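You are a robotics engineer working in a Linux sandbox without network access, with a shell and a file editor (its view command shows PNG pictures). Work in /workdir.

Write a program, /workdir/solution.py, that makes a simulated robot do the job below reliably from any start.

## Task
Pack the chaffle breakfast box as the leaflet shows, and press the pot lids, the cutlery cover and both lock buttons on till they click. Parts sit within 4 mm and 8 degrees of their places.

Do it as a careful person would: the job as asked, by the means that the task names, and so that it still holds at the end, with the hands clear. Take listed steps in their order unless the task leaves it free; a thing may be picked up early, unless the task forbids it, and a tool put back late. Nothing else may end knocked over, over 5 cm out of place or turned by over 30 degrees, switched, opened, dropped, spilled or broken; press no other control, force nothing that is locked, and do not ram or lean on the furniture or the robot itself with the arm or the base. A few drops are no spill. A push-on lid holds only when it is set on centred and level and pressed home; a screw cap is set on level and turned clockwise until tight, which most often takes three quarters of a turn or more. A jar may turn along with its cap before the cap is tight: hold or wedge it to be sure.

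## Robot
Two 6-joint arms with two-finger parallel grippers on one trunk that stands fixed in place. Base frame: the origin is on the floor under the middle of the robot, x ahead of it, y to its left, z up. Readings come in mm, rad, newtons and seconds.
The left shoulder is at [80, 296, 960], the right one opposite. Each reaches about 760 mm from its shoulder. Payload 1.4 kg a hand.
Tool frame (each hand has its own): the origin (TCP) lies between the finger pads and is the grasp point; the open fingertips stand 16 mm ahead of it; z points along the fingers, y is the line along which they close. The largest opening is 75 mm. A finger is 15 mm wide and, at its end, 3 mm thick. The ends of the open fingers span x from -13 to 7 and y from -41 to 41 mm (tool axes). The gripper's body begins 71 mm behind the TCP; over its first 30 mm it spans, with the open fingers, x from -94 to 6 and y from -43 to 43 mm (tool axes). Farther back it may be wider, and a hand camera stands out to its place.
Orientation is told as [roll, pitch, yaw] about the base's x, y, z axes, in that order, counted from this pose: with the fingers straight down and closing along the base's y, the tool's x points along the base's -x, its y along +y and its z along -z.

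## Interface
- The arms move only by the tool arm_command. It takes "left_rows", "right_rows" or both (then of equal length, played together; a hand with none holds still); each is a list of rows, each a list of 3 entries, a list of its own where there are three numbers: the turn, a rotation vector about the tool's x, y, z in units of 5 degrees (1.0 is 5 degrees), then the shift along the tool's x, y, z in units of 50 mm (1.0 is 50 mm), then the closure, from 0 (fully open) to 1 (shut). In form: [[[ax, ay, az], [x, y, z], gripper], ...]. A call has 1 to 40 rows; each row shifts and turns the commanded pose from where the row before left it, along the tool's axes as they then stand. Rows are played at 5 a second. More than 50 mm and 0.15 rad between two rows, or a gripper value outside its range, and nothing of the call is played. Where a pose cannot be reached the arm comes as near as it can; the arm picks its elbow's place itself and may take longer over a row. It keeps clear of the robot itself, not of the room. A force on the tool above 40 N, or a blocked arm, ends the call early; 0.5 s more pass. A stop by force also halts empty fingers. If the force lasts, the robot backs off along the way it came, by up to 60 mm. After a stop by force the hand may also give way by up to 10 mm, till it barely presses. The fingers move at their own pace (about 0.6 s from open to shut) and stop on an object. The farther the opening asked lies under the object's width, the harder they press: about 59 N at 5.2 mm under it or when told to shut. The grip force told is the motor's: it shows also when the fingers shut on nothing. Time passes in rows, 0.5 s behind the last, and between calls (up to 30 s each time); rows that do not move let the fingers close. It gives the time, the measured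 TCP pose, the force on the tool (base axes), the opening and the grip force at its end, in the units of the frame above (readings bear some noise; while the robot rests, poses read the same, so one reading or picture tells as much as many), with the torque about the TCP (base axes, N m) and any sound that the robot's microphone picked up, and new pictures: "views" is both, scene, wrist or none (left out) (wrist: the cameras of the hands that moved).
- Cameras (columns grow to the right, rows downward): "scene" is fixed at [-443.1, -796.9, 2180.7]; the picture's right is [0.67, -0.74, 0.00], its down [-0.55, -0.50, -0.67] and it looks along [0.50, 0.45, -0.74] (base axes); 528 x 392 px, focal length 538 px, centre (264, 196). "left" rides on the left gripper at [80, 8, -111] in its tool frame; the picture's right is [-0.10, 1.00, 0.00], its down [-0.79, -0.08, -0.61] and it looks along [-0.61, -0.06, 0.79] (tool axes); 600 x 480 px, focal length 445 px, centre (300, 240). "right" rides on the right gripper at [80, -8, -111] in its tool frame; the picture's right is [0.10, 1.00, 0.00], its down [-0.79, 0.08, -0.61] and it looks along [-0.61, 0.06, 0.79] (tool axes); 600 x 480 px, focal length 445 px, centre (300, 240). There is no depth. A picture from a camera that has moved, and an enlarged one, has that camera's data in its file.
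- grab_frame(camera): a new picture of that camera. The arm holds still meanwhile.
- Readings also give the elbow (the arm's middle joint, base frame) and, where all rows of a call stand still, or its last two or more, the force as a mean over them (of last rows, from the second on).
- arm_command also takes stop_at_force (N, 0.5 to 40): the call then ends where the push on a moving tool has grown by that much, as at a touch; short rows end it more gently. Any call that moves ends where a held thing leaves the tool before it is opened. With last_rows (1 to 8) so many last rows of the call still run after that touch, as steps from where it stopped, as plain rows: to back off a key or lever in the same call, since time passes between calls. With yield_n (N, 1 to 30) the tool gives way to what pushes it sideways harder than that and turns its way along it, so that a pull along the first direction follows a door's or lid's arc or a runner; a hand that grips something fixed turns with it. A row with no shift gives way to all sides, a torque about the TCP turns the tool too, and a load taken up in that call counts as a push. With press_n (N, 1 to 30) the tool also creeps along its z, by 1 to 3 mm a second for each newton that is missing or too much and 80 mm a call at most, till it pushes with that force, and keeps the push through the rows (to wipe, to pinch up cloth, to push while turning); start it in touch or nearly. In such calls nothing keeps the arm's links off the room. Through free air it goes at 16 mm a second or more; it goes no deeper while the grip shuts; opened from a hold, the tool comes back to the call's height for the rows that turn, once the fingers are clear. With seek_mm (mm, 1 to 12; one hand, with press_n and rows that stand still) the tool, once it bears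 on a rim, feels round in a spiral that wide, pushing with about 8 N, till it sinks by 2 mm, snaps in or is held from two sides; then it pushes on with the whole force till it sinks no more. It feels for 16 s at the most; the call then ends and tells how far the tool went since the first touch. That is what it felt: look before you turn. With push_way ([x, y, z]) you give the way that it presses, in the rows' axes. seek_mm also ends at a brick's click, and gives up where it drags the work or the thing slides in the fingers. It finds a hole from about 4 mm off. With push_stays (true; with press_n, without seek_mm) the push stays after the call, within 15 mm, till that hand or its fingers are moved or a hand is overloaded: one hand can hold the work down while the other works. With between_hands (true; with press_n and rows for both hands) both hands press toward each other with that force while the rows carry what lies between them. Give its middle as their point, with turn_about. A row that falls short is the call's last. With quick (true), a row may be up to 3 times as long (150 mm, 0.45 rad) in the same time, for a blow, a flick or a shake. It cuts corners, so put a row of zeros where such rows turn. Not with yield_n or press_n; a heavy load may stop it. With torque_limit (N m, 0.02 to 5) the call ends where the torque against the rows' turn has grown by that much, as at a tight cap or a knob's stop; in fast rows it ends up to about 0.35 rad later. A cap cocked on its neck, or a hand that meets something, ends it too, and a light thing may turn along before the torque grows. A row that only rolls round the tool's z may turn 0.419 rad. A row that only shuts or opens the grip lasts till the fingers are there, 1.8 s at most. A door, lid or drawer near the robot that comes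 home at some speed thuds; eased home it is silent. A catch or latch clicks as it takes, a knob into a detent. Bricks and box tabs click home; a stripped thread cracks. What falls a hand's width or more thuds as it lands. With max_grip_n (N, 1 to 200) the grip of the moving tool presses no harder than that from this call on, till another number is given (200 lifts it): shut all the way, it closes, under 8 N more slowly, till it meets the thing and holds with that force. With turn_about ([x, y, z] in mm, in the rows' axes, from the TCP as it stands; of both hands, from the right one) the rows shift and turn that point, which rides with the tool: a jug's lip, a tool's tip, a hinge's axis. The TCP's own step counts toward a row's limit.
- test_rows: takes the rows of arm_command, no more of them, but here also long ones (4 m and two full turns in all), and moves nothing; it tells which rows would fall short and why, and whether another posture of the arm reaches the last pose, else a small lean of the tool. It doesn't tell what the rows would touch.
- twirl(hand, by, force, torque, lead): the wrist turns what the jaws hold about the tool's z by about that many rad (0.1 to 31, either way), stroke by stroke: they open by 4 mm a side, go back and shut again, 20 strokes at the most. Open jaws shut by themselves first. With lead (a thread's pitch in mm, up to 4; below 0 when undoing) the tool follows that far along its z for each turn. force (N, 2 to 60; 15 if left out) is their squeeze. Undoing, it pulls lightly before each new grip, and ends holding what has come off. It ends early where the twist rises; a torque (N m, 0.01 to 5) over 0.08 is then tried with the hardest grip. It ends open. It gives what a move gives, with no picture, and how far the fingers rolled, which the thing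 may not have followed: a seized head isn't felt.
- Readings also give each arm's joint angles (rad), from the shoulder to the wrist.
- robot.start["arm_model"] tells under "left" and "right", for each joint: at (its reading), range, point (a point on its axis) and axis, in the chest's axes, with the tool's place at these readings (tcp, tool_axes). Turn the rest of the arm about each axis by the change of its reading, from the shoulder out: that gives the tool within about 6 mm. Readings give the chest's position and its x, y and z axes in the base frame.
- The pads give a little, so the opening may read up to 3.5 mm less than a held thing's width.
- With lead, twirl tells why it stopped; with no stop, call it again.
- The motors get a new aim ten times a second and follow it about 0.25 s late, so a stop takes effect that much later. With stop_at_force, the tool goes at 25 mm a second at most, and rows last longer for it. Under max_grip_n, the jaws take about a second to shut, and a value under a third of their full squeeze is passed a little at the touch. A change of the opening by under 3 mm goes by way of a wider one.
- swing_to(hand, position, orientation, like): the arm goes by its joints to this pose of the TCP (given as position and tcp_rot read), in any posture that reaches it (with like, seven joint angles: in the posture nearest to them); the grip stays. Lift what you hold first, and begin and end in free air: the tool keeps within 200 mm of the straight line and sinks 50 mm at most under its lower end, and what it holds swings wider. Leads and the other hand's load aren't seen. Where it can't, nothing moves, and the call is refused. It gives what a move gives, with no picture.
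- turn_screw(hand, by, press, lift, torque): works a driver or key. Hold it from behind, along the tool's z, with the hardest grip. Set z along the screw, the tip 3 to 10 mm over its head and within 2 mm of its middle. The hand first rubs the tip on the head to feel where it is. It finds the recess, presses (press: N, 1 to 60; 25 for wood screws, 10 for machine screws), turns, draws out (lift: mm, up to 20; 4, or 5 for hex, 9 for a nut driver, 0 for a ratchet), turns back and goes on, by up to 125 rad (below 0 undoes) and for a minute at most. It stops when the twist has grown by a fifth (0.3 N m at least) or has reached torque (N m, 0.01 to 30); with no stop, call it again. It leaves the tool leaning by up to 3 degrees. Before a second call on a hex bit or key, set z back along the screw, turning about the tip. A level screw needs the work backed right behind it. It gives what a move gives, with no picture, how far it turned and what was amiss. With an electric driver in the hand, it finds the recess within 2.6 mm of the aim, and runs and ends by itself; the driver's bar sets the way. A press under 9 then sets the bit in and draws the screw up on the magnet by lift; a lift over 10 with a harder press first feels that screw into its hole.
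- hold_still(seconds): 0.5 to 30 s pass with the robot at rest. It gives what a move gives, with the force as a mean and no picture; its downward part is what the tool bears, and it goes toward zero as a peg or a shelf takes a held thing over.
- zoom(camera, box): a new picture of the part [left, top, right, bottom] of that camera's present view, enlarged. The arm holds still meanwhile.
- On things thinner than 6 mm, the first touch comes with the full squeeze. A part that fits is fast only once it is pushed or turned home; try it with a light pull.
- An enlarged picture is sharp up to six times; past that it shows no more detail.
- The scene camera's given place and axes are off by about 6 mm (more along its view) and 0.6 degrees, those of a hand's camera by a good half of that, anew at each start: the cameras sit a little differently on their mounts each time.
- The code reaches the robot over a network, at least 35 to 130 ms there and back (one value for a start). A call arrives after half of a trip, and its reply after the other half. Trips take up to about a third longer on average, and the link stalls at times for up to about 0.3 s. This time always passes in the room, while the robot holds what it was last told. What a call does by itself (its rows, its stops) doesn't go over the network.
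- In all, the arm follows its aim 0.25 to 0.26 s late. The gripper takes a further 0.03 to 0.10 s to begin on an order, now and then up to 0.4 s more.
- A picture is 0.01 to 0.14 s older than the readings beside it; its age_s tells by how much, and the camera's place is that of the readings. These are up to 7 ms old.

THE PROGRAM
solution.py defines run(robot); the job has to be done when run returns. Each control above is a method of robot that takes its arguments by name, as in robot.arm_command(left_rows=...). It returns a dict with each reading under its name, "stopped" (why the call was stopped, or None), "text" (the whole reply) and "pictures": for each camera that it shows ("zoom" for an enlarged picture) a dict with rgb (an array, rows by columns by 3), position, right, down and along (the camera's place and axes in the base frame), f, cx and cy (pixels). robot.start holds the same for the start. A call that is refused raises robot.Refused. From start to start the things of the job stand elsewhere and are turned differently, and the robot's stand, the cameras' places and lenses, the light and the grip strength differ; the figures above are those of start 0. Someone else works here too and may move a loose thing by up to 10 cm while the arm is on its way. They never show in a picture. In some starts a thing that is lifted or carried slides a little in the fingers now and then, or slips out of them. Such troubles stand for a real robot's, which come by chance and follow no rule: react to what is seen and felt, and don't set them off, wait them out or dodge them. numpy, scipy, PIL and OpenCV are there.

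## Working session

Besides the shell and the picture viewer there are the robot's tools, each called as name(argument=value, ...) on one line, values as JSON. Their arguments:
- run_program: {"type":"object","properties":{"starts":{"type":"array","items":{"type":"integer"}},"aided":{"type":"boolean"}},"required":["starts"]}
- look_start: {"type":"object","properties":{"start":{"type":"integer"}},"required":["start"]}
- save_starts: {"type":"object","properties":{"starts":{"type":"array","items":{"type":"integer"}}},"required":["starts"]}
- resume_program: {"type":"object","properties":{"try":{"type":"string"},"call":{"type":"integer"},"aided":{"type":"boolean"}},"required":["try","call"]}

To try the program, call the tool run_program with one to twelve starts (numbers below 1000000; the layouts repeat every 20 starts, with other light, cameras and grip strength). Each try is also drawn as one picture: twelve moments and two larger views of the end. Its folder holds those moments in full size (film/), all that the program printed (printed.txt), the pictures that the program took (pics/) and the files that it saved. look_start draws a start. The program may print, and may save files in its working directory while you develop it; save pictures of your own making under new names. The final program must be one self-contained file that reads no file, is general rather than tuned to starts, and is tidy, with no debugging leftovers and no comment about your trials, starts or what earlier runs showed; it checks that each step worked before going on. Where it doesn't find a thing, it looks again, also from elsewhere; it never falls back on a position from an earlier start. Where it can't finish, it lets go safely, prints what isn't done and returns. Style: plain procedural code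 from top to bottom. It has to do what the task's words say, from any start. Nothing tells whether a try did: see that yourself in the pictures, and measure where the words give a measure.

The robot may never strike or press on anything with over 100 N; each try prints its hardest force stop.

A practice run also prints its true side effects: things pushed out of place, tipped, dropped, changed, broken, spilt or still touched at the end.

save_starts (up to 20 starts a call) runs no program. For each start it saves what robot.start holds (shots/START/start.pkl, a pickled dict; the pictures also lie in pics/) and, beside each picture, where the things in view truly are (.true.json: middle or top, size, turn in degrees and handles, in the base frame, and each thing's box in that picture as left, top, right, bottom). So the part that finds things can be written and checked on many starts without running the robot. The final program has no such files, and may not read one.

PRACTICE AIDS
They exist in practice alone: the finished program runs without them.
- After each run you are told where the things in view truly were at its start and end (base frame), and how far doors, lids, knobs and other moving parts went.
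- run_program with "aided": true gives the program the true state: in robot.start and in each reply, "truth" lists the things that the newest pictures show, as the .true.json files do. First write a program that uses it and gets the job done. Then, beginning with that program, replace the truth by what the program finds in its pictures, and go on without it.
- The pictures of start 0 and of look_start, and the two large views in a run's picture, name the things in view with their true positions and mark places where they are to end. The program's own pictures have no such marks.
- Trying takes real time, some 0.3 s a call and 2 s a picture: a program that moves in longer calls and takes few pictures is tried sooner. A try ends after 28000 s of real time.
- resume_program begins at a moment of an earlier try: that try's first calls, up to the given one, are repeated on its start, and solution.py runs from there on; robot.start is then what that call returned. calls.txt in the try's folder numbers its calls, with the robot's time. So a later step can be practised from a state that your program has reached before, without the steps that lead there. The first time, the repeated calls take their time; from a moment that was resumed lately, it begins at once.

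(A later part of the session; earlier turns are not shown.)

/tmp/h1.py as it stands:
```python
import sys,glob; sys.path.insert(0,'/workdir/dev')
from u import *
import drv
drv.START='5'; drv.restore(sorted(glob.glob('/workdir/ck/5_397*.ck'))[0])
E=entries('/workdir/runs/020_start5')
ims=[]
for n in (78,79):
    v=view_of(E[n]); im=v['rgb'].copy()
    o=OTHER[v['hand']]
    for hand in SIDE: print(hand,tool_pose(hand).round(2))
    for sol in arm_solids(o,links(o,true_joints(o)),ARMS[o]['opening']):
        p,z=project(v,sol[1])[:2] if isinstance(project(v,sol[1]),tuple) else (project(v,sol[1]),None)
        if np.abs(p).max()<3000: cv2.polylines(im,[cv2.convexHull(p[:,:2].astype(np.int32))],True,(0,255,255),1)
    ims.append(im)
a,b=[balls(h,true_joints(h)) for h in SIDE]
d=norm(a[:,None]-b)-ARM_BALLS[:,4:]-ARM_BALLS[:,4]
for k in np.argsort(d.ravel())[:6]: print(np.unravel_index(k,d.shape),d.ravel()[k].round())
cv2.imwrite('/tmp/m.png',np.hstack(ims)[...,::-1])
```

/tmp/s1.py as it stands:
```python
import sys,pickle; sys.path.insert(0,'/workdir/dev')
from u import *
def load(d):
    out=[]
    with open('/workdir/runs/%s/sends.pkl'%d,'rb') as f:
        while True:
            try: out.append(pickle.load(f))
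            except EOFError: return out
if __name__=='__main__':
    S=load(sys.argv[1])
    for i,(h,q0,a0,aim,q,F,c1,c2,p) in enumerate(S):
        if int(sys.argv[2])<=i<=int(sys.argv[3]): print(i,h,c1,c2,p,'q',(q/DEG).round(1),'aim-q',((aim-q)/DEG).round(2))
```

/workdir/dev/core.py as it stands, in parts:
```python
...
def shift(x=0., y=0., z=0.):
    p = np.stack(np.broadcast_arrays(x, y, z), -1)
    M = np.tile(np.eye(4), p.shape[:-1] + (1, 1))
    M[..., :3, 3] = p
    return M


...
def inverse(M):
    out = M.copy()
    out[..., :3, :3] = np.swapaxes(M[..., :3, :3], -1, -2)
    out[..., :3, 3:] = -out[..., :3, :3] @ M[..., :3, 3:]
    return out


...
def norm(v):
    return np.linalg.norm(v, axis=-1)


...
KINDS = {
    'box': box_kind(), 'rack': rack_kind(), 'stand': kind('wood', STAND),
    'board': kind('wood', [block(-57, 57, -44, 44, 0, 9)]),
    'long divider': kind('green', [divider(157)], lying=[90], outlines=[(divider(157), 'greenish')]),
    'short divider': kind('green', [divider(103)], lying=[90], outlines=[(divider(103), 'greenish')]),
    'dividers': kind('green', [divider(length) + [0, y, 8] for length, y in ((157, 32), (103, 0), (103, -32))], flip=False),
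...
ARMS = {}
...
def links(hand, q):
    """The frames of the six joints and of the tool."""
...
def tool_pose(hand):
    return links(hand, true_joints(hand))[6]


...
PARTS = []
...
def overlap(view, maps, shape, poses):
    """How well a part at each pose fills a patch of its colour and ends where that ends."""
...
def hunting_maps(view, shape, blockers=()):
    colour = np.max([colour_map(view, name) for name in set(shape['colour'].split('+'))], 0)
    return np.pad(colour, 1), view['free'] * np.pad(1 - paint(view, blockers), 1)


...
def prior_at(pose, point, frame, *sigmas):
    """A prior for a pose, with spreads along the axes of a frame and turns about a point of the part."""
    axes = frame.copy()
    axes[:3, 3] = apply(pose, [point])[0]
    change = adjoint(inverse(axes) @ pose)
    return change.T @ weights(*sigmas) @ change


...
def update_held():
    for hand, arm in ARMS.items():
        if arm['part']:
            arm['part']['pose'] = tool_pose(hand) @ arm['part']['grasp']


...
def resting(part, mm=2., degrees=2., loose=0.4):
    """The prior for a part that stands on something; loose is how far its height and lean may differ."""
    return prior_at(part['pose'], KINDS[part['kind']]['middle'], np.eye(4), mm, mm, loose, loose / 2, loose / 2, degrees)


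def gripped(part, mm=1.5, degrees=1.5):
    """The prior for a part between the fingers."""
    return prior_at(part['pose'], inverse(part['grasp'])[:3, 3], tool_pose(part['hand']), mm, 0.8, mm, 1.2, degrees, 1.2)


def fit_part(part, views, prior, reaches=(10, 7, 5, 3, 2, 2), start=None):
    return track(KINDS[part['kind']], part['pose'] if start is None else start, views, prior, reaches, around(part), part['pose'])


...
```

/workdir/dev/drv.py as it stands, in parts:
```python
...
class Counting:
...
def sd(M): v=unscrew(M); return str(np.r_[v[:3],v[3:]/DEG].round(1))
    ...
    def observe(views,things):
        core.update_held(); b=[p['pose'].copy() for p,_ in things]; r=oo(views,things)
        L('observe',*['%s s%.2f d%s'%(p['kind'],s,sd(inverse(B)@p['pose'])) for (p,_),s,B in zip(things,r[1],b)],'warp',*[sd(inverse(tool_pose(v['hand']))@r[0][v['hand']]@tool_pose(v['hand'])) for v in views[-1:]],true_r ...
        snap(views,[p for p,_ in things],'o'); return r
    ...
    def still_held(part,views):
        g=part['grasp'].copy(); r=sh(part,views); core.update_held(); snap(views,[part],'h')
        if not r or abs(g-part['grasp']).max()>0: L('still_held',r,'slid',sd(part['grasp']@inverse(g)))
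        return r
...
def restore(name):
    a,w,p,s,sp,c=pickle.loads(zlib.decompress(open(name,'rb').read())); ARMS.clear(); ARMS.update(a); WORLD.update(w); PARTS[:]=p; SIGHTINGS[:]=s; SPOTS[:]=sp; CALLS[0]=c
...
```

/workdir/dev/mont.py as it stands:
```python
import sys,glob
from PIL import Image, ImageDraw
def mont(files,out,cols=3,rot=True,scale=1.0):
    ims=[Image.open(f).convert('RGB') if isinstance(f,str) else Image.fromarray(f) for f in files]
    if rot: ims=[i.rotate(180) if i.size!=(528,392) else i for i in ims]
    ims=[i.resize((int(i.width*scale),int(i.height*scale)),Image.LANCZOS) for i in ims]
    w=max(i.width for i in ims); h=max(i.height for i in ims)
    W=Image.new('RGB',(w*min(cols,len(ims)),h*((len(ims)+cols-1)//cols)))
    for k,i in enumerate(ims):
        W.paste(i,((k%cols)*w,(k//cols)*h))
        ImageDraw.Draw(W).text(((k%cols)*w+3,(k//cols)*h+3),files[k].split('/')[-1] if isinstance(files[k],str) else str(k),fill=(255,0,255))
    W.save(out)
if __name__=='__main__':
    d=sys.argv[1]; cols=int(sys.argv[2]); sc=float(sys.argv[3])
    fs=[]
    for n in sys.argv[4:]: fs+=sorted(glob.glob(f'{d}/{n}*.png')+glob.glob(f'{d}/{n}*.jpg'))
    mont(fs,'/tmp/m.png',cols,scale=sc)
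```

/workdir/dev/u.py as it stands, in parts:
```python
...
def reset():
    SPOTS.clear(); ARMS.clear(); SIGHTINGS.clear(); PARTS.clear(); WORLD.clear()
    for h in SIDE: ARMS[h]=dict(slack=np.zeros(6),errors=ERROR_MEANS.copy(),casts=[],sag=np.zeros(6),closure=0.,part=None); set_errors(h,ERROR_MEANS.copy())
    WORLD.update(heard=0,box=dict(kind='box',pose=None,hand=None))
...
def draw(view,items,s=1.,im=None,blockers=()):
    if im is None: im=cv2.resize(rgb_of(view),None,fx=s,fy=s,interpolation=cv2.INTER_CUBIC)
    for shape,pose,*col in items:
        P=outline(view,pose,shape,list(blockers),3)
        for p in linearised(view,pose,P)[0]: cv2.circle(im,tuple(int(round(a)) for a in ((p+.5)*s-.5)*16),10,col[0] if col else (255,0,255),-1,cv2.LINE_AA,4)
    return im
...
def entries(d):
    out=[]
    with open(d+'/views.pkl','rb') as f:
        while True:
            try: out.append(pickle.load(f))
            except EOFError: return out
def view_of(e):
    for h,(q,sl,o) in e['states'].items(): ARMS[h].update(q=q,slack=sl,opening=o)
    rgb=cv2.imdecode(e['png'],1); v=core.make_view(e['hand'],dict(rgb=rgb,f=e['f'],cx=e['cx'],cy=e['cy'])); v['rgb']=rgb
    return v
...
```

View /tmp/m.png

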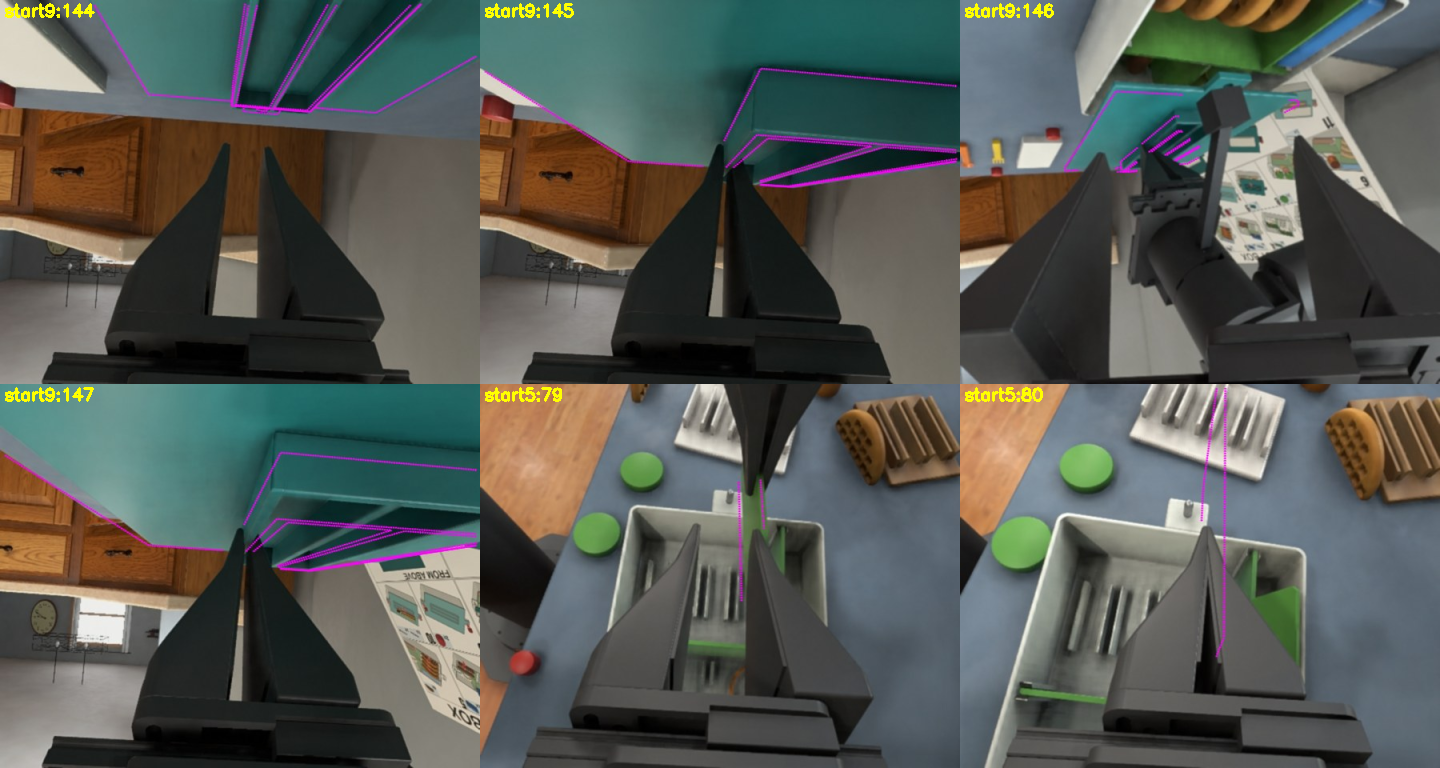

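```bash
cd /workdir; sed -n 17,232p src/e_vision.py; sed -i 's/^        p,z=project.*/        p=pixels(v,sol[1]); p=p[0] if isinstance(p,tuple) else p/' /tmp/h1.py; python3 /tmp/h1.py | tail -6
```

```text
def make_view(hand, picture):
    """A picture with its camera's pose, its colour codes and what of the robot stands in it."""
    arm = ARMS[hand]
    rgb = picture['rgb'].astype(np.float32)
    logs = np.log(cv2.GaussianBlur(rgb, (0, 0), 0.9) + 10)
    a, b, light = logs[..., 0] - logs[..., 1], logs[..., 2] - logs[..., 1], logs @ np.float32([0.33, 0.34, 0.33])
    cast, chroma = np.array([-0.1, 0.09]), np.stack([a, b], -1)[::4, ::4][abs(light[::4, ::4] - 4.8) < 0.4]
    for _ in range(6):
        table = chroma[norm(chroma - cast) < 0.07]
        cast = table.mean(0) if len(table) > 50 else cast
    if len(table) > 2000 and len(arm['casts']) < 25:
        arm['casts'].append(cast)
    cast = np.median(arm['casts'] or [cast], 0)
    i, j, k = (np.clip(v + 0.5, 0, n - 1).astype(np.int32) for v, n in
               (((a - cast[0]) * 48 + 96, 192), ((b - cast[1]) * 48 + 120, 192), ((light - 3) * 6, 16)))
    view = dict(hand=hand, soft=cv2.GaussianBlur(np.sqrt(rgb + 4) * 512, (0, 0), 0.7).astype(np.int16), codes=(i * 192 + j) * 16 + k,
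                f=picture['f'], centre=np.array([picture['cx'], picture['cy']]) - 0.5,
                states={h: (a['q'].copy(), a['slack'].copy(), a['opening']) for h, a in ARMS.items()})
    return pose_view(view)


def spread_at(pose, mm, degrees):
    """The covariance, in the base frame, of shifts and of turns about a pose's origin."""
    return adjoint(pose) @ np.linalg.inv(weights(mm, mm, mm, degrees, degrees, degrees)) @ adjoint(pose).T


def pose_view(view):
    """Sets a view's pose, and the robot in it, by the present calibration."""
    view['robot'] = []
    for hand, (q, slack, opening) in view['states'].items():
        frames = links(hand, q + error_terms(hand, q, slack) @ ARMS[hand]['errors'][6:30])
        view['robot'] += arm_solids(hand, frames, opening, hand != view['hand'])
        if hand == view['hand']:
            view['pose'] = frames[6] @ mount(hand)
    view['slop'] = spread_at(view['pose'] @ shift(z=150), 0.7, 0.15)
    view['free'] = np.pad(1 - paint(view, view['robot']), 1)
    return view


def take(hand):
    return make_view(hand, read(WORLD['robot'].grab_frame(camera=hand))['pictures'][hand])


def colour_map(view, colour):
    return COLOUR_TABLES[colour][view['codes']]


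def lookup(image, u):
    """The values of the pixels nearest to places in an image."""
    rows, columns = image.shape[:2]
    return image[np.clip(u[..., 1] + 0.5, 0, rows - 1).astype(int), np.clip(u[..., 0] + 0.5, 0, columns - 1).astype(int)]


def pixels(view, points):
    """Where points in the camera's frame appear."""
    return points[..., :2] / np.maximum(points[..., 2:], 1) * view['f'] + view['centre']


def paint(view, solids):
    """The mask of the pixels that solids cover."""
    mask = np.zeros(view['codes'].shape, np.uint8)
    back = inverse(view['pose'])
    for _, corners in solids:
        X = apply(back, corners)
        ahead, behind = X[X[:, 2] >= 20], X[X[:, 2] < 20]
        if len(ahead):
            t = (ahead[:, None, 2:] - 20) / (ahead[:, None, 2:] - behind[:, 2:])
            X = np.vstack([ahead, (ahead[:, None] + t * (behind - ahead[:, None])).reshape(-1, 3)])
            cv2.fillConvexPoly(mask, cv2.convexHull(pixels(view, X).round().astype(np.int32)), 1)
    return mask


def solids_of(parts):
    return [s for p in parts for s in moved(p['pose'], KINDS[p['kind']]['solids'])]


def outline(view, pose, shape, blockers, spacing=5):
    """Visible points of a part's outlines: place on the part, normal in the picture, colour."""
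    M = inverse(view['pose']) @ pose
    found = []
    for corners, colour in shape['outlines']:
        X = apply(M, corners)
        if X[:, 2].min() < 15:
            continue
        u = pixels(view, X)
        start = cv2.convexHull(u.astype(np.float32), returnPoints=False)[:, 0]
        end = np.roll(start, -1)
        side = u[end] - u[start]
        length = norm(side) + 1e-9
        done = np.r_[0, np.cumsum(length)]
        s = np.arange(spacing / 2, done[-1], spacing)
        k = np.searchsorted(done, s) - 1
        t, near, far = (s - done[k]) / length[k], X[start[k], 2], X[end[k], 2]
        t = t * near / (t * near + (1 - t) * far)
        found.append(np.c_[corners[start[k]] + t[:, None] * (corners[end[k]] - corners[start[k]]),
                           side[k, 1] / length[k], -side[k, 0] / length[k],
                           np.full(len(s), list(COLOURS).index(colour) if colour else -1)])
    points = np.vstack(found + [np.zeros((0, 6))])
    X = apply(M, points[:, :3])
    half = np.array(view['codes'].shape[::-1]) / 2
    inside = (abs(pixels(view, X) - half) < half - 5).all(1)
    points, X, eye = points[inside], apply(view['pose'], X[inside]), view['pose'][:3, 3]
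    return points[~hidden(X, eye, moved(pose, shape['solids']) + view['robot'] + blockers)]


def linearised(view, pose, points):
    """Where outline points appear, and how they move along their normals when the part moves."""
    M = inverse(view['pose']) @ pose
    X, n = apply(M, points[:, :3]), points[:, 3:5]
    g = (np.c_[n, -(X[:, :2] * n).sum(1) / X[:, 2]] * view['f'] / X[:, 2:]) @ M[:3, :3]
    return pixels(view, X), np.c_[g, np.cross(points[:, :3], g)]


def edges(view, u, points, reach):
    """The way from each point to the likeliest edge along its normal (px), and its weight."""
    n, t = points[:, 3:5], np.arange(-reach - 3, reach + 4)
    line = (u[:, None] + t[:, None] * n[:, None]).astype(np.float32)
    aside = (1.5 * n[:, None, ::-1] * [-1, 1]).astype(np.float32)
    profile = sum(cv2.remap(view['soft'], line + k * aside, None, cv2.INTER_LINEAR, borderMode=cv2.BORDER_REPLICATE)
                  for k in (-1, 0, 1)) / np.float32(192)
    slope = norm(profile[:, 3:-1] - profile[:, 1:-3]) / 2
    g = slope[:, 1:-1]
    score = np.where((g >= slope[:, :-2]) & (g > slope[:, 2:]), np.minimum(g, 8 + 0.1 * g), 0)
    codes = lookup(view['codes'], line)
    belongs = np.ones(g.shape)
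    for index in np.unique(points[points[:, 5] >= 0, 5]):
        these = points[:, 5] == index
        p = COLOUR_TABLES[list(COLOURS)[int(index)]][codes[these]]
        inner = np.max([p[:, :-6], p[:, 1:-5], p[:, 2:-4]], 0)
        belongs[these] = 0.1 + 0.9 * inner * (1 - 0.3 * (p[:, 5:-1] + p[:, 6:]))
    score = score * belongs * np.exp(-(t[3:-3] / reach) ** 2)
    k, i = score.argmax(1), np.arange(len(u))
    before, peak, after = slope[i, k], slope[i, k + 1], slope[i, k + 2]
    way = t[k + 3] + np.clip(0.5 * (before - after) / (before - 2 * peak + after - 1e-9), -0.5, 0.5)
    return way, np.clip((peak - 1) / 3, 0, 1) * (score[i, k] > 0) * np.minimum(1, 2.5 * belongs[i, k])


def track(shape, pose, views, prior, reaches=(8, 5, 3, 2, 2), blockers=(), centre=None):
    """Fits a part's outlines to the edges in the views. The prior holds it near the centre pose.

    Each view may be off by its own slop. Returns the pose, the information that the pictures give about it,
    the share of the outline that lies on edges, the number of points that were to be seen,
    and for each view by itself its information and its pull on the pose.
    """
    centre = pose if centre is None else centre
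    apart = np.zeros((len(views), 6))
    for turn, reach in enumerate(reaches):
        if turn % 3 == 0:
            sets = [outline(view, pose @ screw(v), shape, list(blockers)) for view, v in zip(views, apart)]
        local, found = adjoint(inverse(pose)), []
        for k, (view, points) in enumerate(zip(views, sets)):
            if len(points) > 3:
                u, J = linearised(view, pose @ screw(apart[k]), points)
                found.append((k, J, *edges(view, u, points, reach), local @ view['slop'] @ local.T))
        if not found:
            return pose, np.zeros((6, 6)), 0., 0, []
        offset, before, step = unscrew(inverse(centre) @ pose), apart.copy(), np.zeros(6)
        for width in (0.7, 0.35, 0.25, 0.25):
            terms, evidence = [], []
            for k, J, way, weight, slop in found:
                w = weight / (1 + ((way - J @ (step + apart[k] - before[k])) / (reach * width)) ** 2) / (0.6 * reach) ** 2
                H = J.T @ (J * w[:, None])
                evidence.append((views[k], H, J.T @ (w * way) + H @ before[k]))
                terms.append(np.linalg.solve(np.eye(6) + H @ slop, np.c_[H, evidence[-1][2]]))
            information, pull = np.sum(terms, 0)[:, :6], np.sum(terms, 0)[:, 6]
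            step = np.linalg.solve(information + prior, pull - prior @ offset)
            for (k, *_, slop), term in zip(found, terms):
                apart[k] = slop @ (term[:, 6] - term[:, :6] @ step)
        pose = pose @ screw(step)
    fits = np.concatenate([weight * (abs(way - J @ (step + apart[k] - before[k])) < 1.2) for k, J, way, weight, _ in found])
    return pose, information, fits.mean(), len(fits), [(view, H, pull - H @ step) for view, H, pull in evidence]


COMPASS = np.float32([np.cos(np.arange(20) * np.pi / 10), np.sin(np.arange(20) * np.pi / 10)])


def overlap(view, maps, shape, poses):
    """How well a part at each pose fills a patch of its colour and ends where that ends."""
    colour, seen = maps
    X = apply(inverse(view['pose']) @ poses, shape['hull'])
    u = pixels(view, X).astype(np.float32)
    each = np.arange(len(u))[:, None]
    corners = u[each, (u @ COMPASS).argmax(1)]
    sides = np.roll(corners, -1, 1) - corners
    length = norm(sides) + 1e-6
    done = np.cumsum(length, 1)
    s = (np.arange(28, dtype=np.float32) + 0.5) / 28 * done[:, -1:]
    k = (done[:, None] < s[..., None]).sum(2)
    along = sides[each, k] / length[each, k, None]
    rim = corners[each, k] + along * (s - done[each, k] + length[each, k])[..., None]
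    middle, out = rim.mean(1, keepdims=True), along[..., ::-1] * np.float32([1, -1])
    total = 0.
    for scale, margin, gain in ((0.3, 0, 0.25), (0.65, 0, 0.35), (0.92, 0, 0.4), (1.03, 2.5, -0.35), (1.14, 4, -0.25)):
        p = middle + (rim - middle) * scale + out * margin + 1
        total = total + gain * (lookup(seen, p) * (lookup(colour, p) - (0.3 if gain > 0 else 0))).mean(1)
    return np.where(X[..., 2].min(1) > 30, total, 0)


def hunting_maps(view, shape, blockers=()):
    colour = np.max([colour_map(view, name) for name in set(shape['colour'].split('+'))], 0)
    return np.pad(colour, 1), view['free'] * np.pad(1 - paint(view, blockers), 1)


def hunt(shape, poses, views, maps, spread, rounds=6, keep=12):
    """Improves candidate poses by trial; the columns of spread are the moves that are tried."""
    scores = np.zeros(0)
    for turn in range(rounds + 1):
        scores = sum(overlap(view, m, shape, poses) for view, m in zip(views, maps))
        best = np.argsort(-scores)[:keep]
        if turn == rounds:
            return poses[best], scores[best]
        moves = RANDOM.normal(size=(len(best), 20, spread.shape[1])) @ spread.T * 0.65 ** turn
        moves[:, 0] = 0
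        poses = (poses[best, None] @ screw(moves.reshape(-1, 6)).reshape(len(best), 20, 4, 4)).reshape(-1, 4, 4)


(np.int64(14), np.int64(16)) 15.0
(np.int64(13), np.int64(15)) 17.0
(np.int64(16), np.int64(16)) 20.0
(np.int64(15), np.int64(15)) 21.0
(np.int64(14), np.int64(15)) 24.0
(np.int64(16), np.int64(15)) 29.0
```

View /tmp/m.png

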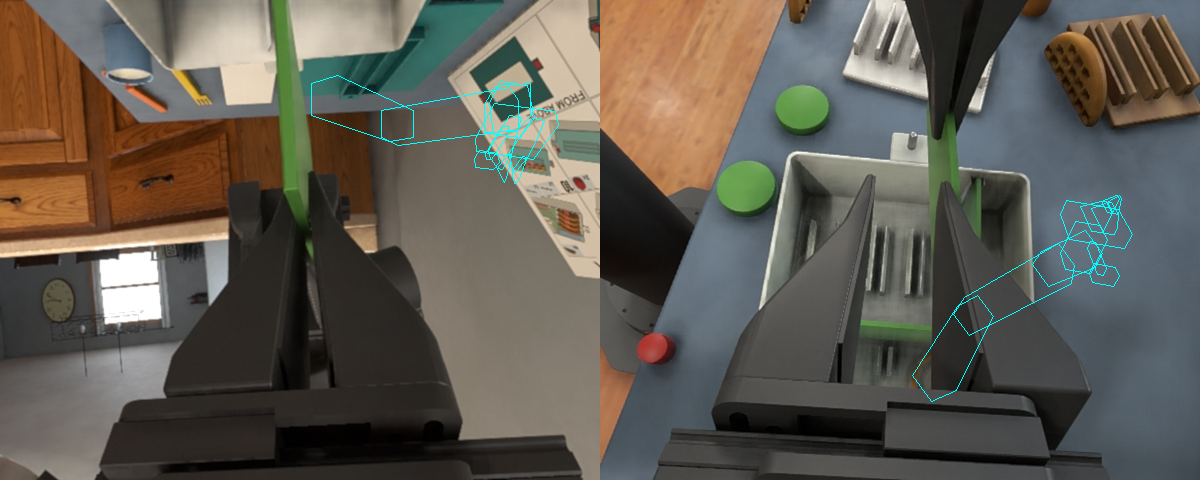

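```bash
cd /workdir; cat src/g_finding.py | sed -n 5,211p; sed -n 7,52p src/f_looking.py; sed -n 99,140p src/f_looking.py
```

```text
def centre_of(part):
    return apply(part['pose'], [KINDS[part['kind']]['middle']])[0]


def sees(view, points):
    """Whether points lie in the free part of the picture."""
    X = apply(inverse(view['pose']), points)
    return lookup(view['free'], pixels(view, X) + 1) * (X[..., 2] > 50) * (X[..., 2] < 750)


def votes(views, colour, low, size, z, step):
    """A map of a level at height z: for each cell, the share of the views that show the colour there."""
    share, count = 0, 0.3
    for view in views:
        M = (inverse(view['pose']) @ shift(low[0], low[1], z))[:3, [1, 0, 3]] * [step, step, 1]
        depth = M[2, 0] * np.arange(size[1]) + M[2, 1] * np.arange(size[0])[:, None] + M[2, 2]
        M[:2] = M[:2] * view['f'] + np.outer(view['centre'], M[2])
        seen, shown = (cv2.warpPerspective(image, M, (int(size[1]), int(size[0])), flags=cv2.WARP_INVERSE_MAP)
                       for image in (view['free'][1:-1, 1:-1], colour_map(view, colour)))
        seen = seen * ((depth > 50) & (depth < 750))
        share, count = share + seen * shown, count + seen
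    return (share / count).astype(np.float32)


def seeds(shape, views, low, high, count, flat):
    """For each patch of a part's colour on which the views agree, the poses at which its footprints match it."""
    step, (colour, level) = 3., shape['sign']
    size, rests, best, poses = ((np.array(high) - low) / step).astype(int), shape['rests'][:1 if flat else None], [], []
    for rest in rests:
        corners = apply(rest, shape['hull'])
        share = votes(views, colour, low, size, TABLE + level * corners[:, 2].max() + 3 * (not flat), step)
        half = int(norm(corners[:, :2]).max() / step) + 6
        for yaw in np.arange(0, 1 if len(shape['alike']) == 72 else 180, 10) * DEG:
            foot = cv2.convexHull((apply(about(2, yaw), corners)[:, 1::-1] / step + half).round().astype(np.int32))
            foot = cv2.fillConvexPoly(np.zeros((2 * half + 1,) * 2, np.float32), foot, 1)
            around = cv2.dilate(foot, np.ones((11, 11))) - cv2.dilate(foot, np.ones((3, 3)))
            best.append(cv2.filter2D(share, -1, foot / foot.sum() - around / around.sum(), borderType=cv2.BORDER_CONSTANT))
            poses.append(about(2, yaw) @ rest)
    points = np.stack(np.indices(size), -1) * step + low
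    which = np.reshape(best, (len(rests), -1, *size)).argmax(1) + np.arange(0, len(best), len(best) // len(rests))[:, None, None]
    best, found = np.max(best, 0) * WORLD['table'][cells(points)], []
    while len(found) < count and best.max() > 0.12:
        i = np.unravel_index(best.argmax(), size)
        found.append(shift(*points[i], TABLE) @ np.array(poses)[which[:, i[0], i[1]]])
        best[norm(points - points[i]) < 0.2 * shape['size'][0] + 14] = 0
    return found


def best_views(views, point, count=5):
    """The nearest views that show a point."""
    around = point + 12 * directions(-1, 1)
    shown = [v for v in views if sees(v, around).mean() > 0.6]
    return sorted(shown, key=lambda v: norm(v['pose'][:3, 3] - point))[:count]


def in_front(view, point, others):
    """The solids of the parts that may hide a point."""
    eye = view['pose'][:3, 3]
    return solids_of([p for p in others if norm((centre_of(p) - eye)[:2]) < norm((point - eye)[:2]) and centre_of(p)[2] > TABLE + 13])


def near(point, others, distance=260):
    return [p for p in others if norm(centre_of(p) - point) < distance]


def at_rest(shape, pose):
    """The nearest pose in which the part rests on the table."""
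    poses = (pose @ shape['alike'])[:, None] @ inverse(shape['rests'])
    i, k = np.unravel_index((poses[..., 2, 2] - 1e-6 * np.arange(len(poses))[:, None]).argmax(), poses.shape[:2])
    x, y, _ = apply(pose, [shape['middle']])[0]
    rest = about(2, heading(poses[i, k])) @ shape['rests'][k]
    return shift(x, y, TABLE) @ shift(*-apply(rest, [shape['middle']])[0] * [1, 1, 0]) @ rest


def prior_at(pose, point, frame, *sigmas):
    """A prior for a pose, with spreads along the axes of a frame and turns about a point of the part."""
    axes = frame.copy()
    axes[:3, 3] = apply(pose, [point])[0]
    change = adjoint(inverse(axes) @ pose)
    return change.T @ weights(*sigmas) @ change


def dropped(shape, pose, others):
    """Where a part comes to rest on the table or on the low things that may bear it, and whether they do."""
    rest = at_rest(shape, pose)
    middle, body = apply(rest, [shape['middle']])[0], apply(rest, shape['cloud'])
    body = np.vstack([body, (body + middle) / 2 * [1, 1, 0] + [0, 0, TABLE]]) if body[:, 2].max() > TABLE + 30 else body
    ground = np.full(len(body), TABLE)
    for other in others:
        if other['kind'] in BEARERS:
            base, local = KINDS[other['kind']]['solids'][0][1].max(0), apply(inverse(other['pose']), body)
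            ground = np.where((abs(local[:, :2]) < base[:2]).all(1), other['pose'][2, 3] + base[2], ground)
    if ground.max() < TABLE + 2:
        return rest, False
    along, tilts = about(2, heading(rest)), np.arange(-16, 17, 2) * DEG
    across = tilts if body[:, 2].max() < TABLE + 15 else np.zeros(1)
    leans = (along @ about(0, across)[:, None] @ about(1, tilts) @ inverse(along)).reshape(-1, 4, 4)
    heights = (ground - apply(leans, body - middle)[..., 2]).max(1)
    return shift(*middle[:2], heights.min()) @ leans[heights.argmin()] @ shift(*-middle) @ rest, True


def fit_flat(shape, pose, views, others, give=0.3):
    prior = prior_at(pose, shape['middle'], np.eye(4), 8, 8, give, give, give, 8)
    return track(shape, pose, views, prior, (8, 6, 4, 3, 2, 2), solids_of(others))


def fit_loose(shape, pose, views, others):
    """Tracks a part that lies about, as resting on what is under it unless the pictures speak against that."""
    free = track(shape, pose, views, prior_at(pose, shape['middle'], np.eye(4), 8, 8, 4, 5, 5, 8), (7, 5, 4, 3, 2, 2), solids_of(others))
    middle = apply(free[0], [shape['middle']])[0]
    sight = np.mean([unit(view['pose'][:3, 3] - middle) for view in views], 0)
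    rest = free[0]
    for _ in range(2):
        rest, borne = dropped(shape, rest, others)
        rest = shift(*(middle + sight / sight[2] * (apply(rest, [shape['middle']])[0, 2] - middle[2]) - apply(rest, [shape['middle']])[0])) @ rest
    resting = fit_flat(shape, rest, views, others, 2.5 if borne else 0.3)
    sunk = apply(free[0], shape['hull'])[:, 2].min() < TABLE - 2
    return resting if sunk or resting[2] > free[2] - 0.1 else free


def fit_at(shape, seed, views, others, flat):
    """The best fit of a part near a pose, and a mark up to 1 for how well it agrees with the views."""
    middle = apply(seed, [shape['middle']])[0]
    views, others = best_views(views, middle), near(middle, others)
    if not views:
        return None, 0.
    maps = [hunting_maps(view, shape, in_front(view, middle, others)) for view in views]
    size = shape['size'][0]
    n = 300 if size > 50 else 60
    x, y = middle[:2, None] + RANDOM.normal(size=(2, n)) * (3 + 0.02 * size)
    lift = RANDOM.uniform(-12, 10, n).clip(0) * (not flat)
    yaw = RANDOM.normal(size=n) * RANDOM.choice([0.05, 0.15, 0.8], n) + RANDOM.choice([0, np.pi], n)
    poses = shift(x, y, middle[2] + lift) @ about(2, yaw) @ shift(*-middle) @ seed
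    spread = adjoint(shift(*shape['middle'])) * [2 + 0.04 * size, 2.5, 2.5, 0.07, 0.05, 0.06]
    poses, scores = hunt(shape, poses, views, maps, spread[:, [0, 1, 5]] if flat else spread, rounds=4, keep=6 if size > 50 else 3)
    if scores[0] < 0.12 * len(views):
        return None, 0.
    tries = [poses[0]] + ([poses[0] @ about(2, np.pi)] if len(shape['alike']) == 1 else [])
    fits = [(fit_flat if flat else fit_loose)(shape, pose, views, others) for pose in tries]
    pose, _, support, count, _ = max(fits, key=lambda fit: fit[2])
    filled = sum(overlap(view, m, shape, pose[None])[0] for view, m in zip(views, maps)) / (len(views) + 0.3)
    return pose, (support * count / (count + 10) + filled / 0.7) / 2


def clashes(shape, pose, others):
    """Whether a part at this pose would be inside another."""
    core = apply(pose, shape['middle'] + 0.5 * (shape['cloud'] - shape['middle']))
    return any(((core @ planes[:, :3].T + planes[:, 3]).max(1) < 1.5).mean() > 0.3 for planes, _ in solids_of(others))


def find(name, views, low, high, wanted=1, flat=False):
    """The poses of up to so many parts of a kind that are not yet known, the surest first."""
    shape, others, fits, found = KINDS[name], standing(), [], []
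    for seed in seeds(shape, views, low, high, 2 * wanted + 5, flat):
        sure = [part for part, mark in fits if mark > 0.62]
        if len(sure) < wanted and not clashes(shape, shift(z=9 * (not flat)) @ seed[0], others + sure):
            pose, mark = max((fit_at(shape, pose, views, others + sure, flat) for pose in seed), key=lambda fit: fit[1])
            if mark > 0.4 and not clashes(shape, pose, others + sure):
                fits.append((dict(kind=name, pose=pose), mark))
    for part, mark in sorted(fits, key=lambda fit: -fit[1]):
        if len(found) < wanted and not clashes(shape, part['pose'], found):
            found.append(part)
    return [part['pose'] for part in found]


def recalibrate(views, things):
    """Adds the sightings of things that stand flat on the table to the calibration."""
    first = len(SPOTS)
    SPOTS.extend(thing['pose'] for thing in things)
    for view in views:
        fits = {}
        for k, thing in enumerate(things):
            if sees(view, apply(thing['pose'], KINDS[thing['kind']]['hull'])).mean() > 0.45:
                others = [p for p in near(centre_of(thing), standing([thing]), 200)]
                fit = track(KINDS[thing['kind']], thing['pose'], alone(view), weights(3, 3, 3, 0.6, 0.6, 1.5), (7, 4, 3, 2), solids_of(others))
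                if fit[2] > 0.6 and fit[3] > 20:
                    fits[first + k] = fit
        note_sightings(view, fits)
    calibrate(5)
    for thing, pose in zip(things, SPOTS[first:]):
        thing['pose'] = pose
    for view in views:
        pose_view(view)


def patches(mask, opened=1, closed=1):
    """The connected patches of a mask, the largest first."""
    mask = cv2.morphologyEx(mask.astype(np.uint8), cv2.MORPH_CLOSE, np.ones((closed, closed)))
    _, labels, stats, _ = cv2.connectedComponentsWithStats(cv2.morphologyEx(mask, cv2.MORPH_OPEN, np.ones((opened, opened))))
    return [labels == 1 + k for k in np.argsort(-stats[1:, 4])[:12]]


def map_table(views):
    """Marks how far the table reaches, and how high the leaflet and the surroundings may be."""
    step, box = 4, WORLD['box']['pose'][:2, 3]
    bare, pale = (votes(views, colour, ORIGIN + step / 2, np.array(MAP_SIZE) // step, TABLE, step) for colour in ('table', 'white'))
    x, y = np.indices(bare.shape) * step + ORIGIN[:, None, None] + step / 2
    top = patches(bare > 0.45, opened=3, closed=7)[0]
    (front, back), (right, left) = (np.percentile(v[top], (0.3, 99.7)) for v in (x, y))
    table = (x > front) & (x < back) & (y > right) & (y < left)
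    heights = np.maximum(np.clip(0.8 * np.maximum(y - left - 15, right - 15 - y), 0, 110), np.clip(8 * (x - back - 5), 0, 300))
    for leaflet in patches(table & (pale > 0.3) & (bare < 0.15) & (x > box[0] + 130), opened=5, closed=15)[:1]:
        across = np.flatnonzero(leaflet.sum(0) > 0.4 * leaflet.sum(0).max())
        foot = np.percentile([x[(bare[:, k] > 0.5) & (x[:, k] < back - 80), k].max(initial=front) for k in across], 80)
        beside = np.maximum(y[0, across[0]] - y, y - y[0, across[-1]])
        heights = np.maximum(heights, np.where((x > foot + 8) & (beside < 4), np.minimum(1.4 * (x - foot), 300), 0))
    WORLD['table'], WORLD['fixtures'] = (np.kron(v, np.ones((step, step))).astype(kind) for v, kind in ((table, bool), (TABLE + heights, np.float32)))
def camera_choices(hand, targets, distances, maps, count=1500):
    """Joint angles from which the hand's camera has one of the targets in the free part of its picture."""
    targets = np.reshape(targets, (-1, 3))
    targets = targets[RANDOM.integers(len(targets), size=count)]
    toward = np.arctan2(targets[:, 1] - 300 * SIDE[hand], targets[:, 0] - 60)
    yaw, lean, roll, column, row, distance = RANDOM.uniform([-1, -0.35, -1.7, 230, 80, distances[0]],
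                                                            [1, 0.9, 1.7, 370, 190, distances[1]], (count, 6)).T
    tools = about(2, toward + yaw) @ about(1, -lean) @ about(2, roll) @ about(1, np.pi)
    spot = apply(mount(hand), unit(np.c_[column - 300, row - 240, np.full(count, FOCAL)]) * distance[:, None])
    tools[:, :3, 3] = targets - (tools[:, :3, :3] @ spot[..., None])[..., 0]
    q = solve_joints(hand, tools)
    q = q[(joint_room(hand, q) > 0.06) & (q[:, 2] > 0.7) & (tools[:, 0, 3] > 190)]
    return q[(headroom(hand, q, maps) > 22) & (body_gap(hand, q) > 5)]


def planned_view(hand, q):
    """The view that the camera would have, without a picture."""
    frames = links(hand, q)
    return dict(hand=hand, pose=frames[6] @ mount(hand), f=FOCAL, centre=np.array([299.5, 239.5]), codes=np.empty((480, 600), bool),
                robot=arm_solids(hand, frames, ARMS[hand]['opening'], False))


def in_sight(hand, q, points):
    """Which points lie in the picture beside the fingers, and the rays to them, for each set of joint angles."""
    view = planned_view(hand, home(hand))
    free = np.pad(cv2.erode(1 - paint(view, view['robot']), np.ones((15, 15)))[8:-8, 8:-8], 8)
    cameras = links(hand, q)[6] @ mount(hand)
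    u = np.clip(pixels(view, apply(inverse(cameras), points)), 0, [599, 479]).astype(int)
    return free[u[..., 1], u[..., 0]] > 0, points - cameras[:, None, :3, 3]


def effort(hand, q):
    return abs(q - true_joints(hand)).max(-1)


def look_from(hand, choices, maps):
    """A picture from the first of the choices that the arm can get to."""
    for q in choices[:6]:
        try:
            travel(hand, q, maps, rest=1)
            return take(hand)
        except Setback:
            pass
    raise Setback(f'the {hand} camera has no place to look from')


def survey(low, high, times=2):
    """Pictures that show each spot of a stretch of the table so many times."""
    maps, views = relief(), []
    x, y = np.meshgrid(np.arange(low[0], high[0], 30), np.arange(low[1], high[1], 30))
    spots = np.c_[x.ravel(), y.ravel(), np.full(x.size, TABLE + 15)]
    need = np.full(len(spots), float(times))
    for hand in SIDE:
        own = spots[:, 1] * SIDE[hand] > -150
        q = camera_choices(hand, spots[own], (330, 500), maps, 2500) if own.any() else []
        if not len(q):
            continue
        seen, rays = in_sight(hand, q, spots)
        seen = seen * np.clip((620 - norm(rays)) / 120, 0, 1) * np.clip((-unit(rays)[..., 2] - 0.42) / 0.2, 0, 1)
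        share = np.where((spots[:, 1] * SIDE[hand] > -40) | (hand == 'right'), 1, 0.1)
        while len(views) < 24:
            gain = np.minimum(seen, need) @ share
            if gain.max() < min(22, 0.12 * len(spots)):
                break
            views.append(look_from(hand, q[np.argsort(-gain / (1 + 0.15 * effort(hand, q)))], maps))
            alike = norm(q - true_joints(hand))
            need = np.maximum(need - seen[alike.argmin()], 0)
            seen[alike < 0.5] = 0
    return views


def begin(robot):
    """Sets up what is known before anything has been seen, and brings both arms home."""
    for known in (ARMS, WORLD, PARTS, SIGHTINGS, SPOTS):
        known.clear()
    for hand in SIDE:
        ARMS[hand] = dict(slack=np.zeros(6), casts=[], sag=np.zeros(6), closure=0., part=None)
        set_errors(hand, ERROR_MEANS.copy())
    x = ORIGIN[0] + np.arange(MAP_SIZE[0], dtype=np.float32)
    unknown = np.tile(TABLE + np.clip(100 + 2 * (x[:, None] - 620), 100, 300), MAP_SIZE[1])
    WORLD.update(robot=robot, heard=0, box=dict(kind='box', pose=None, hand=None), fixtures=unknown.astype(np.float32))
    PARTS.append(WORLD['box'])
    read(robot.start)
    for hand in SIDE:
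        resync(hand)
    for hand in SIDE:
        travel(hand, home(hand))
```

```bash
cd /workdir; cat > /tmp/h2.py <<'E'
import sys,glob; sys.path.insert(0,'/workdir/dev')
from u import *
import drv
drv.restore(sorted(glob.glob('/workdir/ck/9_841*.ck'))[0])
E=entries('/workdir/runs/020_start9')
lid=[p for p in PARTS if p['kind']=='lid'][0]
v=view_of(E[144]); observe([v],[(lid,resting(lid,3,3))])
v=view_of(E[145]); T=tool_pose('right')
lid.update(hand='right',grasp=inverse(T)@shift(z=45)@lid['pose']); ARMS['right']['part']=lid
print(still_held(lid,[v]),lid['grasp'].round(2)); update_held(); print(lid['pose'].round(2))
views=[view_of(E[n]) for n in (146,147)]; update_held(); print(lid['pose'].round(2))
shape=KINDS['lid']
for pr,re in ((gripped(lid),(10,7,5,3,2,2)),(gripped(lid,6,12),(16,12,8,5,3,2,2)),(prior_at(lid['pose'], inverse(lid['grasp'])[:3, 3], tool_pose('right'),6,1,6,5,12,5),(24,16,12,8,5,3,2,2))):
    f=fit_part(lid,views,pr,re); print(f[2],f[3],drv.sd(inverse(tool_pose('right'))@f[0]@inverse(lid['grasp'])),[overlap(v,hunting_maps(v,shape),shape,f[0][None]) for v in views])
cv2.imwrite('/tmp/m.png',np.hstack([draw(v,[(shape,f[0])]) for v in views])[...,::-1])
E5=entries('/workdir/runs/020_start5'); print([ (n,[round(s[2],1) for s in E5[n]['states'].values()]) for n in (77,78,79,80)])
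E
python3 /tmp/h2.py
```

```text
False [[ 0.65  0.02 -0.76  1.3 ]
 [-0.   -1.   -0.03 29.15]
 [-0.76  0.02 -0.65 12.62]
 [ 0.    0.    0.    1.  ]]
[[   0.03   -1.     -0.    540.21]
 [   1.      0.03    0.   -684.76]
 [  -0.     -0.      1.    784.93]
 [   0.      0.      0.      1.  ]]
[[  -0.03   -1.     -0.03  492.11]
 [   1.     -0.03    0.   -344.59]
 [  -0.     -0.03    1.    835.98]
 [   0.      0.      0.      1.  ]]
0.14345674095521985 542 [ 0.1 -0.6  0.9 -1.7 -0.1 -0.2] [array([0.12], dtype=float32), array([0.1], dtype=float32)]
0.18799469314146022 560 [ 4.5  0.  -0.7 -2.2  1.6  1. ] [array([0.15], dtype=float32), array([0.], dtype=float32)]
0.22391744997946472 571 [ 8.1 -1.  -1.2 -4.4  2.2  0.7] [array([0.14], dtype=float32), array([0.], dtype=float32)]
[(77, [1.8, 21.5]), (78, [2.2, 21.5]), (79, [2.2, 21.5]), (80, [17.1, 0.0])]
```

View /tmp/m.png

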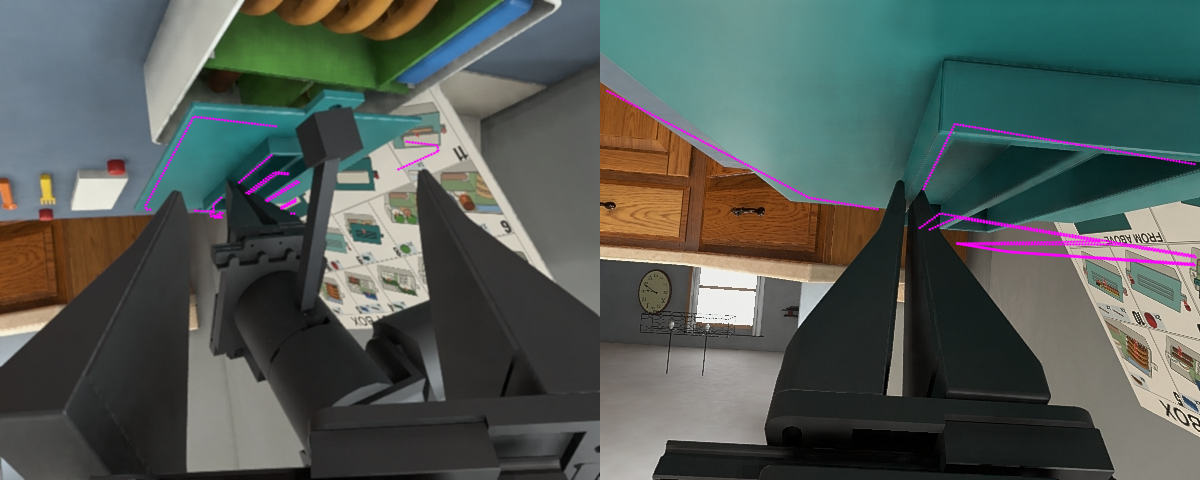

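```bash
cd /workdir; cat > /tmp/s2.py <<'E'
import sys; sys.path.insert(0,'/tmp')
from s1 import *
reset()
R=[]
for d in ('020_start5','020_start7','020_start9','020_start11'):
    for i,(h,q0,a0,aim,q,F,c1,c2,p) in enumerate(load(d)):
        if c2=='settle':
            e=(links(h,q)[6]-links(h,aim)[6])[:3,3]; R.append(np.r_[q[2]/DEG,e,(aim-q)/DEG,norm((links(h,a0)[6]-links(h,aim)[6])[:3,3]),i])
R=np.array(R)
for a,b in ((20,36),(36,42),(42,50),(50,60),(60,80),(80,180)):
    r=R[(R[:,0]>=a)&(R[:,0]<b)]; print(a,b,len(r),'mean',r[:,1:4].mean(0).round(1),'sd',r[:,1:4].std(0).round(1),'joint sd',r[:,4:10].std(0).round(2),'big',(abs(r[:,3])>7).sum())
print(R[abs(R[:,3])>7].round(1)[:14])
E
python3 /tmp/s2.py; for s in 7 9 11; do grep -E "settle ->" runs/020_start$s/log.txt | sed 's/.*settle -> //' | tr -s ' ' | tr '\n' ' ' | cut -c1-700; echo; done
```

```text
20 36 6 mean [ 0.4 -0.9  0.7] sd [0.9 0.9 1.8] joint sd [0.06 1.06 1.86 0.96 0.19 0.1 ] big 0
36 42 11 mean [-1.1  0.3 -2.5] sd [0.7 1.  3.6] joint sd [0.1  0.83 1.21 0.77 0.1  0.2 ] big 1
42 50 113 mean [-0.4  0.1 -0.3] sd [1.2 1.4 3.7] joint sd [0.13 0.56 0.69 0.51 0.21 0.23] big 9
50 60 128 mean [-0.4  0.5 -0.1] sd [1.4 1.5 4. ] joint sd [0.16 0.51 0.63 0.47 0.24 0.21] big 9
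60 80 171 mean [-0.5  0.7 -0.4] sd [1.4 1.7 3.2] joint sd [0.17 0.5  0.53 0.43 0.26 0.21] big 7
80 180 249 mean [1.2 0.7 0.9] sd [4.2 1.8 3.4] joint sd [0.26 0.42 0.34 1.15 0.46 0.32] big 5
[[ 39.4  -1.6   1.4  -8.2  -0.   -0.5  -0.6   0.    0.2  -0.4   9.2 144. ]
 [ 56.3  -1.3   3.4  -7.6   0.1  -0.5  -0.3  -0.3  -0.1   0.1   6.3 195. ]
 [ 56.4  -3.7   2.   -9.4  -0.1  -0.3  -1.1   0.3   0.1   0.    6.9 196. ]
 [ 80.3  -4.1  -2.5  21.5   0.6   2.1  -0.8  -2.5   2.9   1.   34.8 224. ]
 [ 80.1  -3.   -1.   24.2   0.5   1.8  -0.   -3.1   3.5   1.3  11.1 225. ]
 [ 80.2  -3.1   0.1  23.7   0.4   1.6   0.1  -3.    3.8   1.6   4.  226. ]
 [ 84.8  -1.2  -6.5  13.4   1.1   1.2  -0.2  -2.3   1.9   1.1  27.9 227. ]
 [ 84.5  -3.7  -7.7   7.4   1.1   0.9  -0.7  -2.4   1.1   1.1   5.  228. ]
 [ 71.9  -3.3   2.1  -7.4  -0.1  -0.8   0.1  -0.6  -0.6  -0.4   3.  294. ]
 [ 71.8  -3.3   1.9  -7.8  -0.1  -1.    0.4  -0.9  -0.6  -0.5   0.3 295. ]
 [ 72.3  -2.4   1.7  -8.1  -0.2  -0.9   0.   -0.3  -0.8  -0.4   0.9 296. ]
 [ 72.3  -2.7   1.9  -9.4  -0.1  -0.7  -0.7   0.3  -0.7  -0.5   2.  297. ]
 [ 46.6  -1.2  -1.1  -7.2   0.   -1.    0.3  -0.2   0.1  -0.2   2.7 544. ]
 [ 47.3  -1.9  -0.6  -7.2  -0.   -0.8  -0.2   0.1   0.2  -0.    2.1 545. ]]
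[-0.2 -0.1 -0.8] [ 3.8 0.3 -0.3] [-0.4 -1.9 2.6] [-0.2 -0.2 -0.9] [ 1.9 -2.1 0.3] [-1.3 -0. -2.3] [0.5 0.9 1.3] [-0.2 -1.2 -1.8] [-0.4 0.2 1.2] [-1.4 1.5 -0.9] [ 0.6 -0.8 -0.5] [-2.2 3.3 -0.3] [0.2 0.3 1.9] [-2. 2.8 -2.3] [-0. -0.1 -1. ] [ 1.4 0.8 -0.1] [0.2 0.1 0.8] [-0.3 -1.4 1.2] [-0.8 0.6 -2.1] [0.8 1.1 0.4] [1.1 0.1 1.5] [-1.7 0.3 -0.4] [-1. 0.6 -0.1] [-1.4 -1.5 -3.2] 

[-1. -0.6 -1.9] [ 2.3 -0.3 -0.1] [1.5 0.5 2.2] [-1.8 -0.3 -2.9] [0.2 1.5 0.5] [ 0.6 -0.1 0.9] [-0.9 -0.2 0.3] [1.2 0.2 0.6] [-0.8 -0.5 -1.4] [-0.2 -0.2 -0.8] [-0.2 -0. -1.4] [ 0.9 -0.6 1.2] 

[ 0.8 0.2 -0. ] [ 0.4 -0.2 1.3] [ 1.6 -0.4 0.7] [-1.2 0.7 -0.4] [-1.7 1.3 -3.5] [ 1. -0.7 2. ] [-1.1 1. -2.2] [-0.3 0.7 0.6] [-0.7 1. -1.6] [ 2.7 -2.9 3.9] [-0.9 0.4 -1.7] [-0.9 -0.6 -1.5] [-0.9 -0.2 -1.9] [-0. 0.1 3.6] 
```

```bash
cd /workdir; cat > /tmp/l2.py <<'E'
import json,glob,numpy as np,sys
for s in range(20):
    T={}
    for f in glob.glob('/workdir/shots/%d/pics/*.true.json'%s)+glob.glob('/workdir/shots/%d/*.true.json'%s):
        d=json.load(open(f)); d=d if isinstance(d,list) else d.get('things',d.get('truth',d))
        for t in d:
            c=t.get('centre') or t.get('middle'); T[(t['name'],round(c[0]),round(c[1]))]=t
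    o=[]
    for (n,x,y),t in T.items():
        v=min((np.array([x-60,y-300]),np.array([x-60,y+300])),key=np.linalg.norm); r=np.linalg.norm(v)
        a=abs((t.get('yaw',0)-np.degrees(np.arctan2(v[1],v[0]))+90)%180-90)
        if r>655 and n not in('leaflet','linen caddy'): o.append('%s %d@%d°%s'%(n.replace(' half','').replace(' link','').replace('breakfast ',''),r,a,'' if t['centre'][2]>755 or 'saus' in n else ' flat'))
    b=[t for t in T.values() if t['name']=='breakfast box'][0]
    print(s,'box',[round(v) for v in b['centre'][:2]],'|',', '.join(o))
E
python3 /tmp/l2.py
```

```text
0 box [571, 8] | long divider 670@65°
1 box [579, 3] | ice pack 684@0°, chaffle 701@89°
2 box [563, -110] | long divider 699@67°, short divider 669@66°, chaffle 693@60°
3 box [556, -47] | ice pack 733@85°
4 box [558, 10] | ice pack 750@49°, chaffle 692@56°
5 box [584, -93] | long divider 663@78°
6 box [578, 1] | chaffle 735@89°
7 box [564, -3] | ice pack 656@61°, sausage 658@26°
8 box [553, 3] | ice pack 729@73°, chaffle 715@60°
9 box [521, -342] | 
10 box [573, -96] | ice pack 724@29°, chaffle 692@31°
11 box [539, 62] | 
12 box [557, 116] | ice pack 742@75°
13 box [536, -92] | long divider 698@87°, short divider 666@86°
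14 box [586, -23] | long divider 662@84°, chaffle 684@11°
15 box [537, -53] | chaffle 671@23°
16 box [570, -109] | ice pack 676@54°
17 box [532, -162] | chaffle 738@58°, chaffle 660@37°
18 box [541, -83] | chaffle 715@6°
19 box [552, -79] | long divider 719@61°, short divider 691@60°, short divider 664@59°, chaffle 731@70°
```

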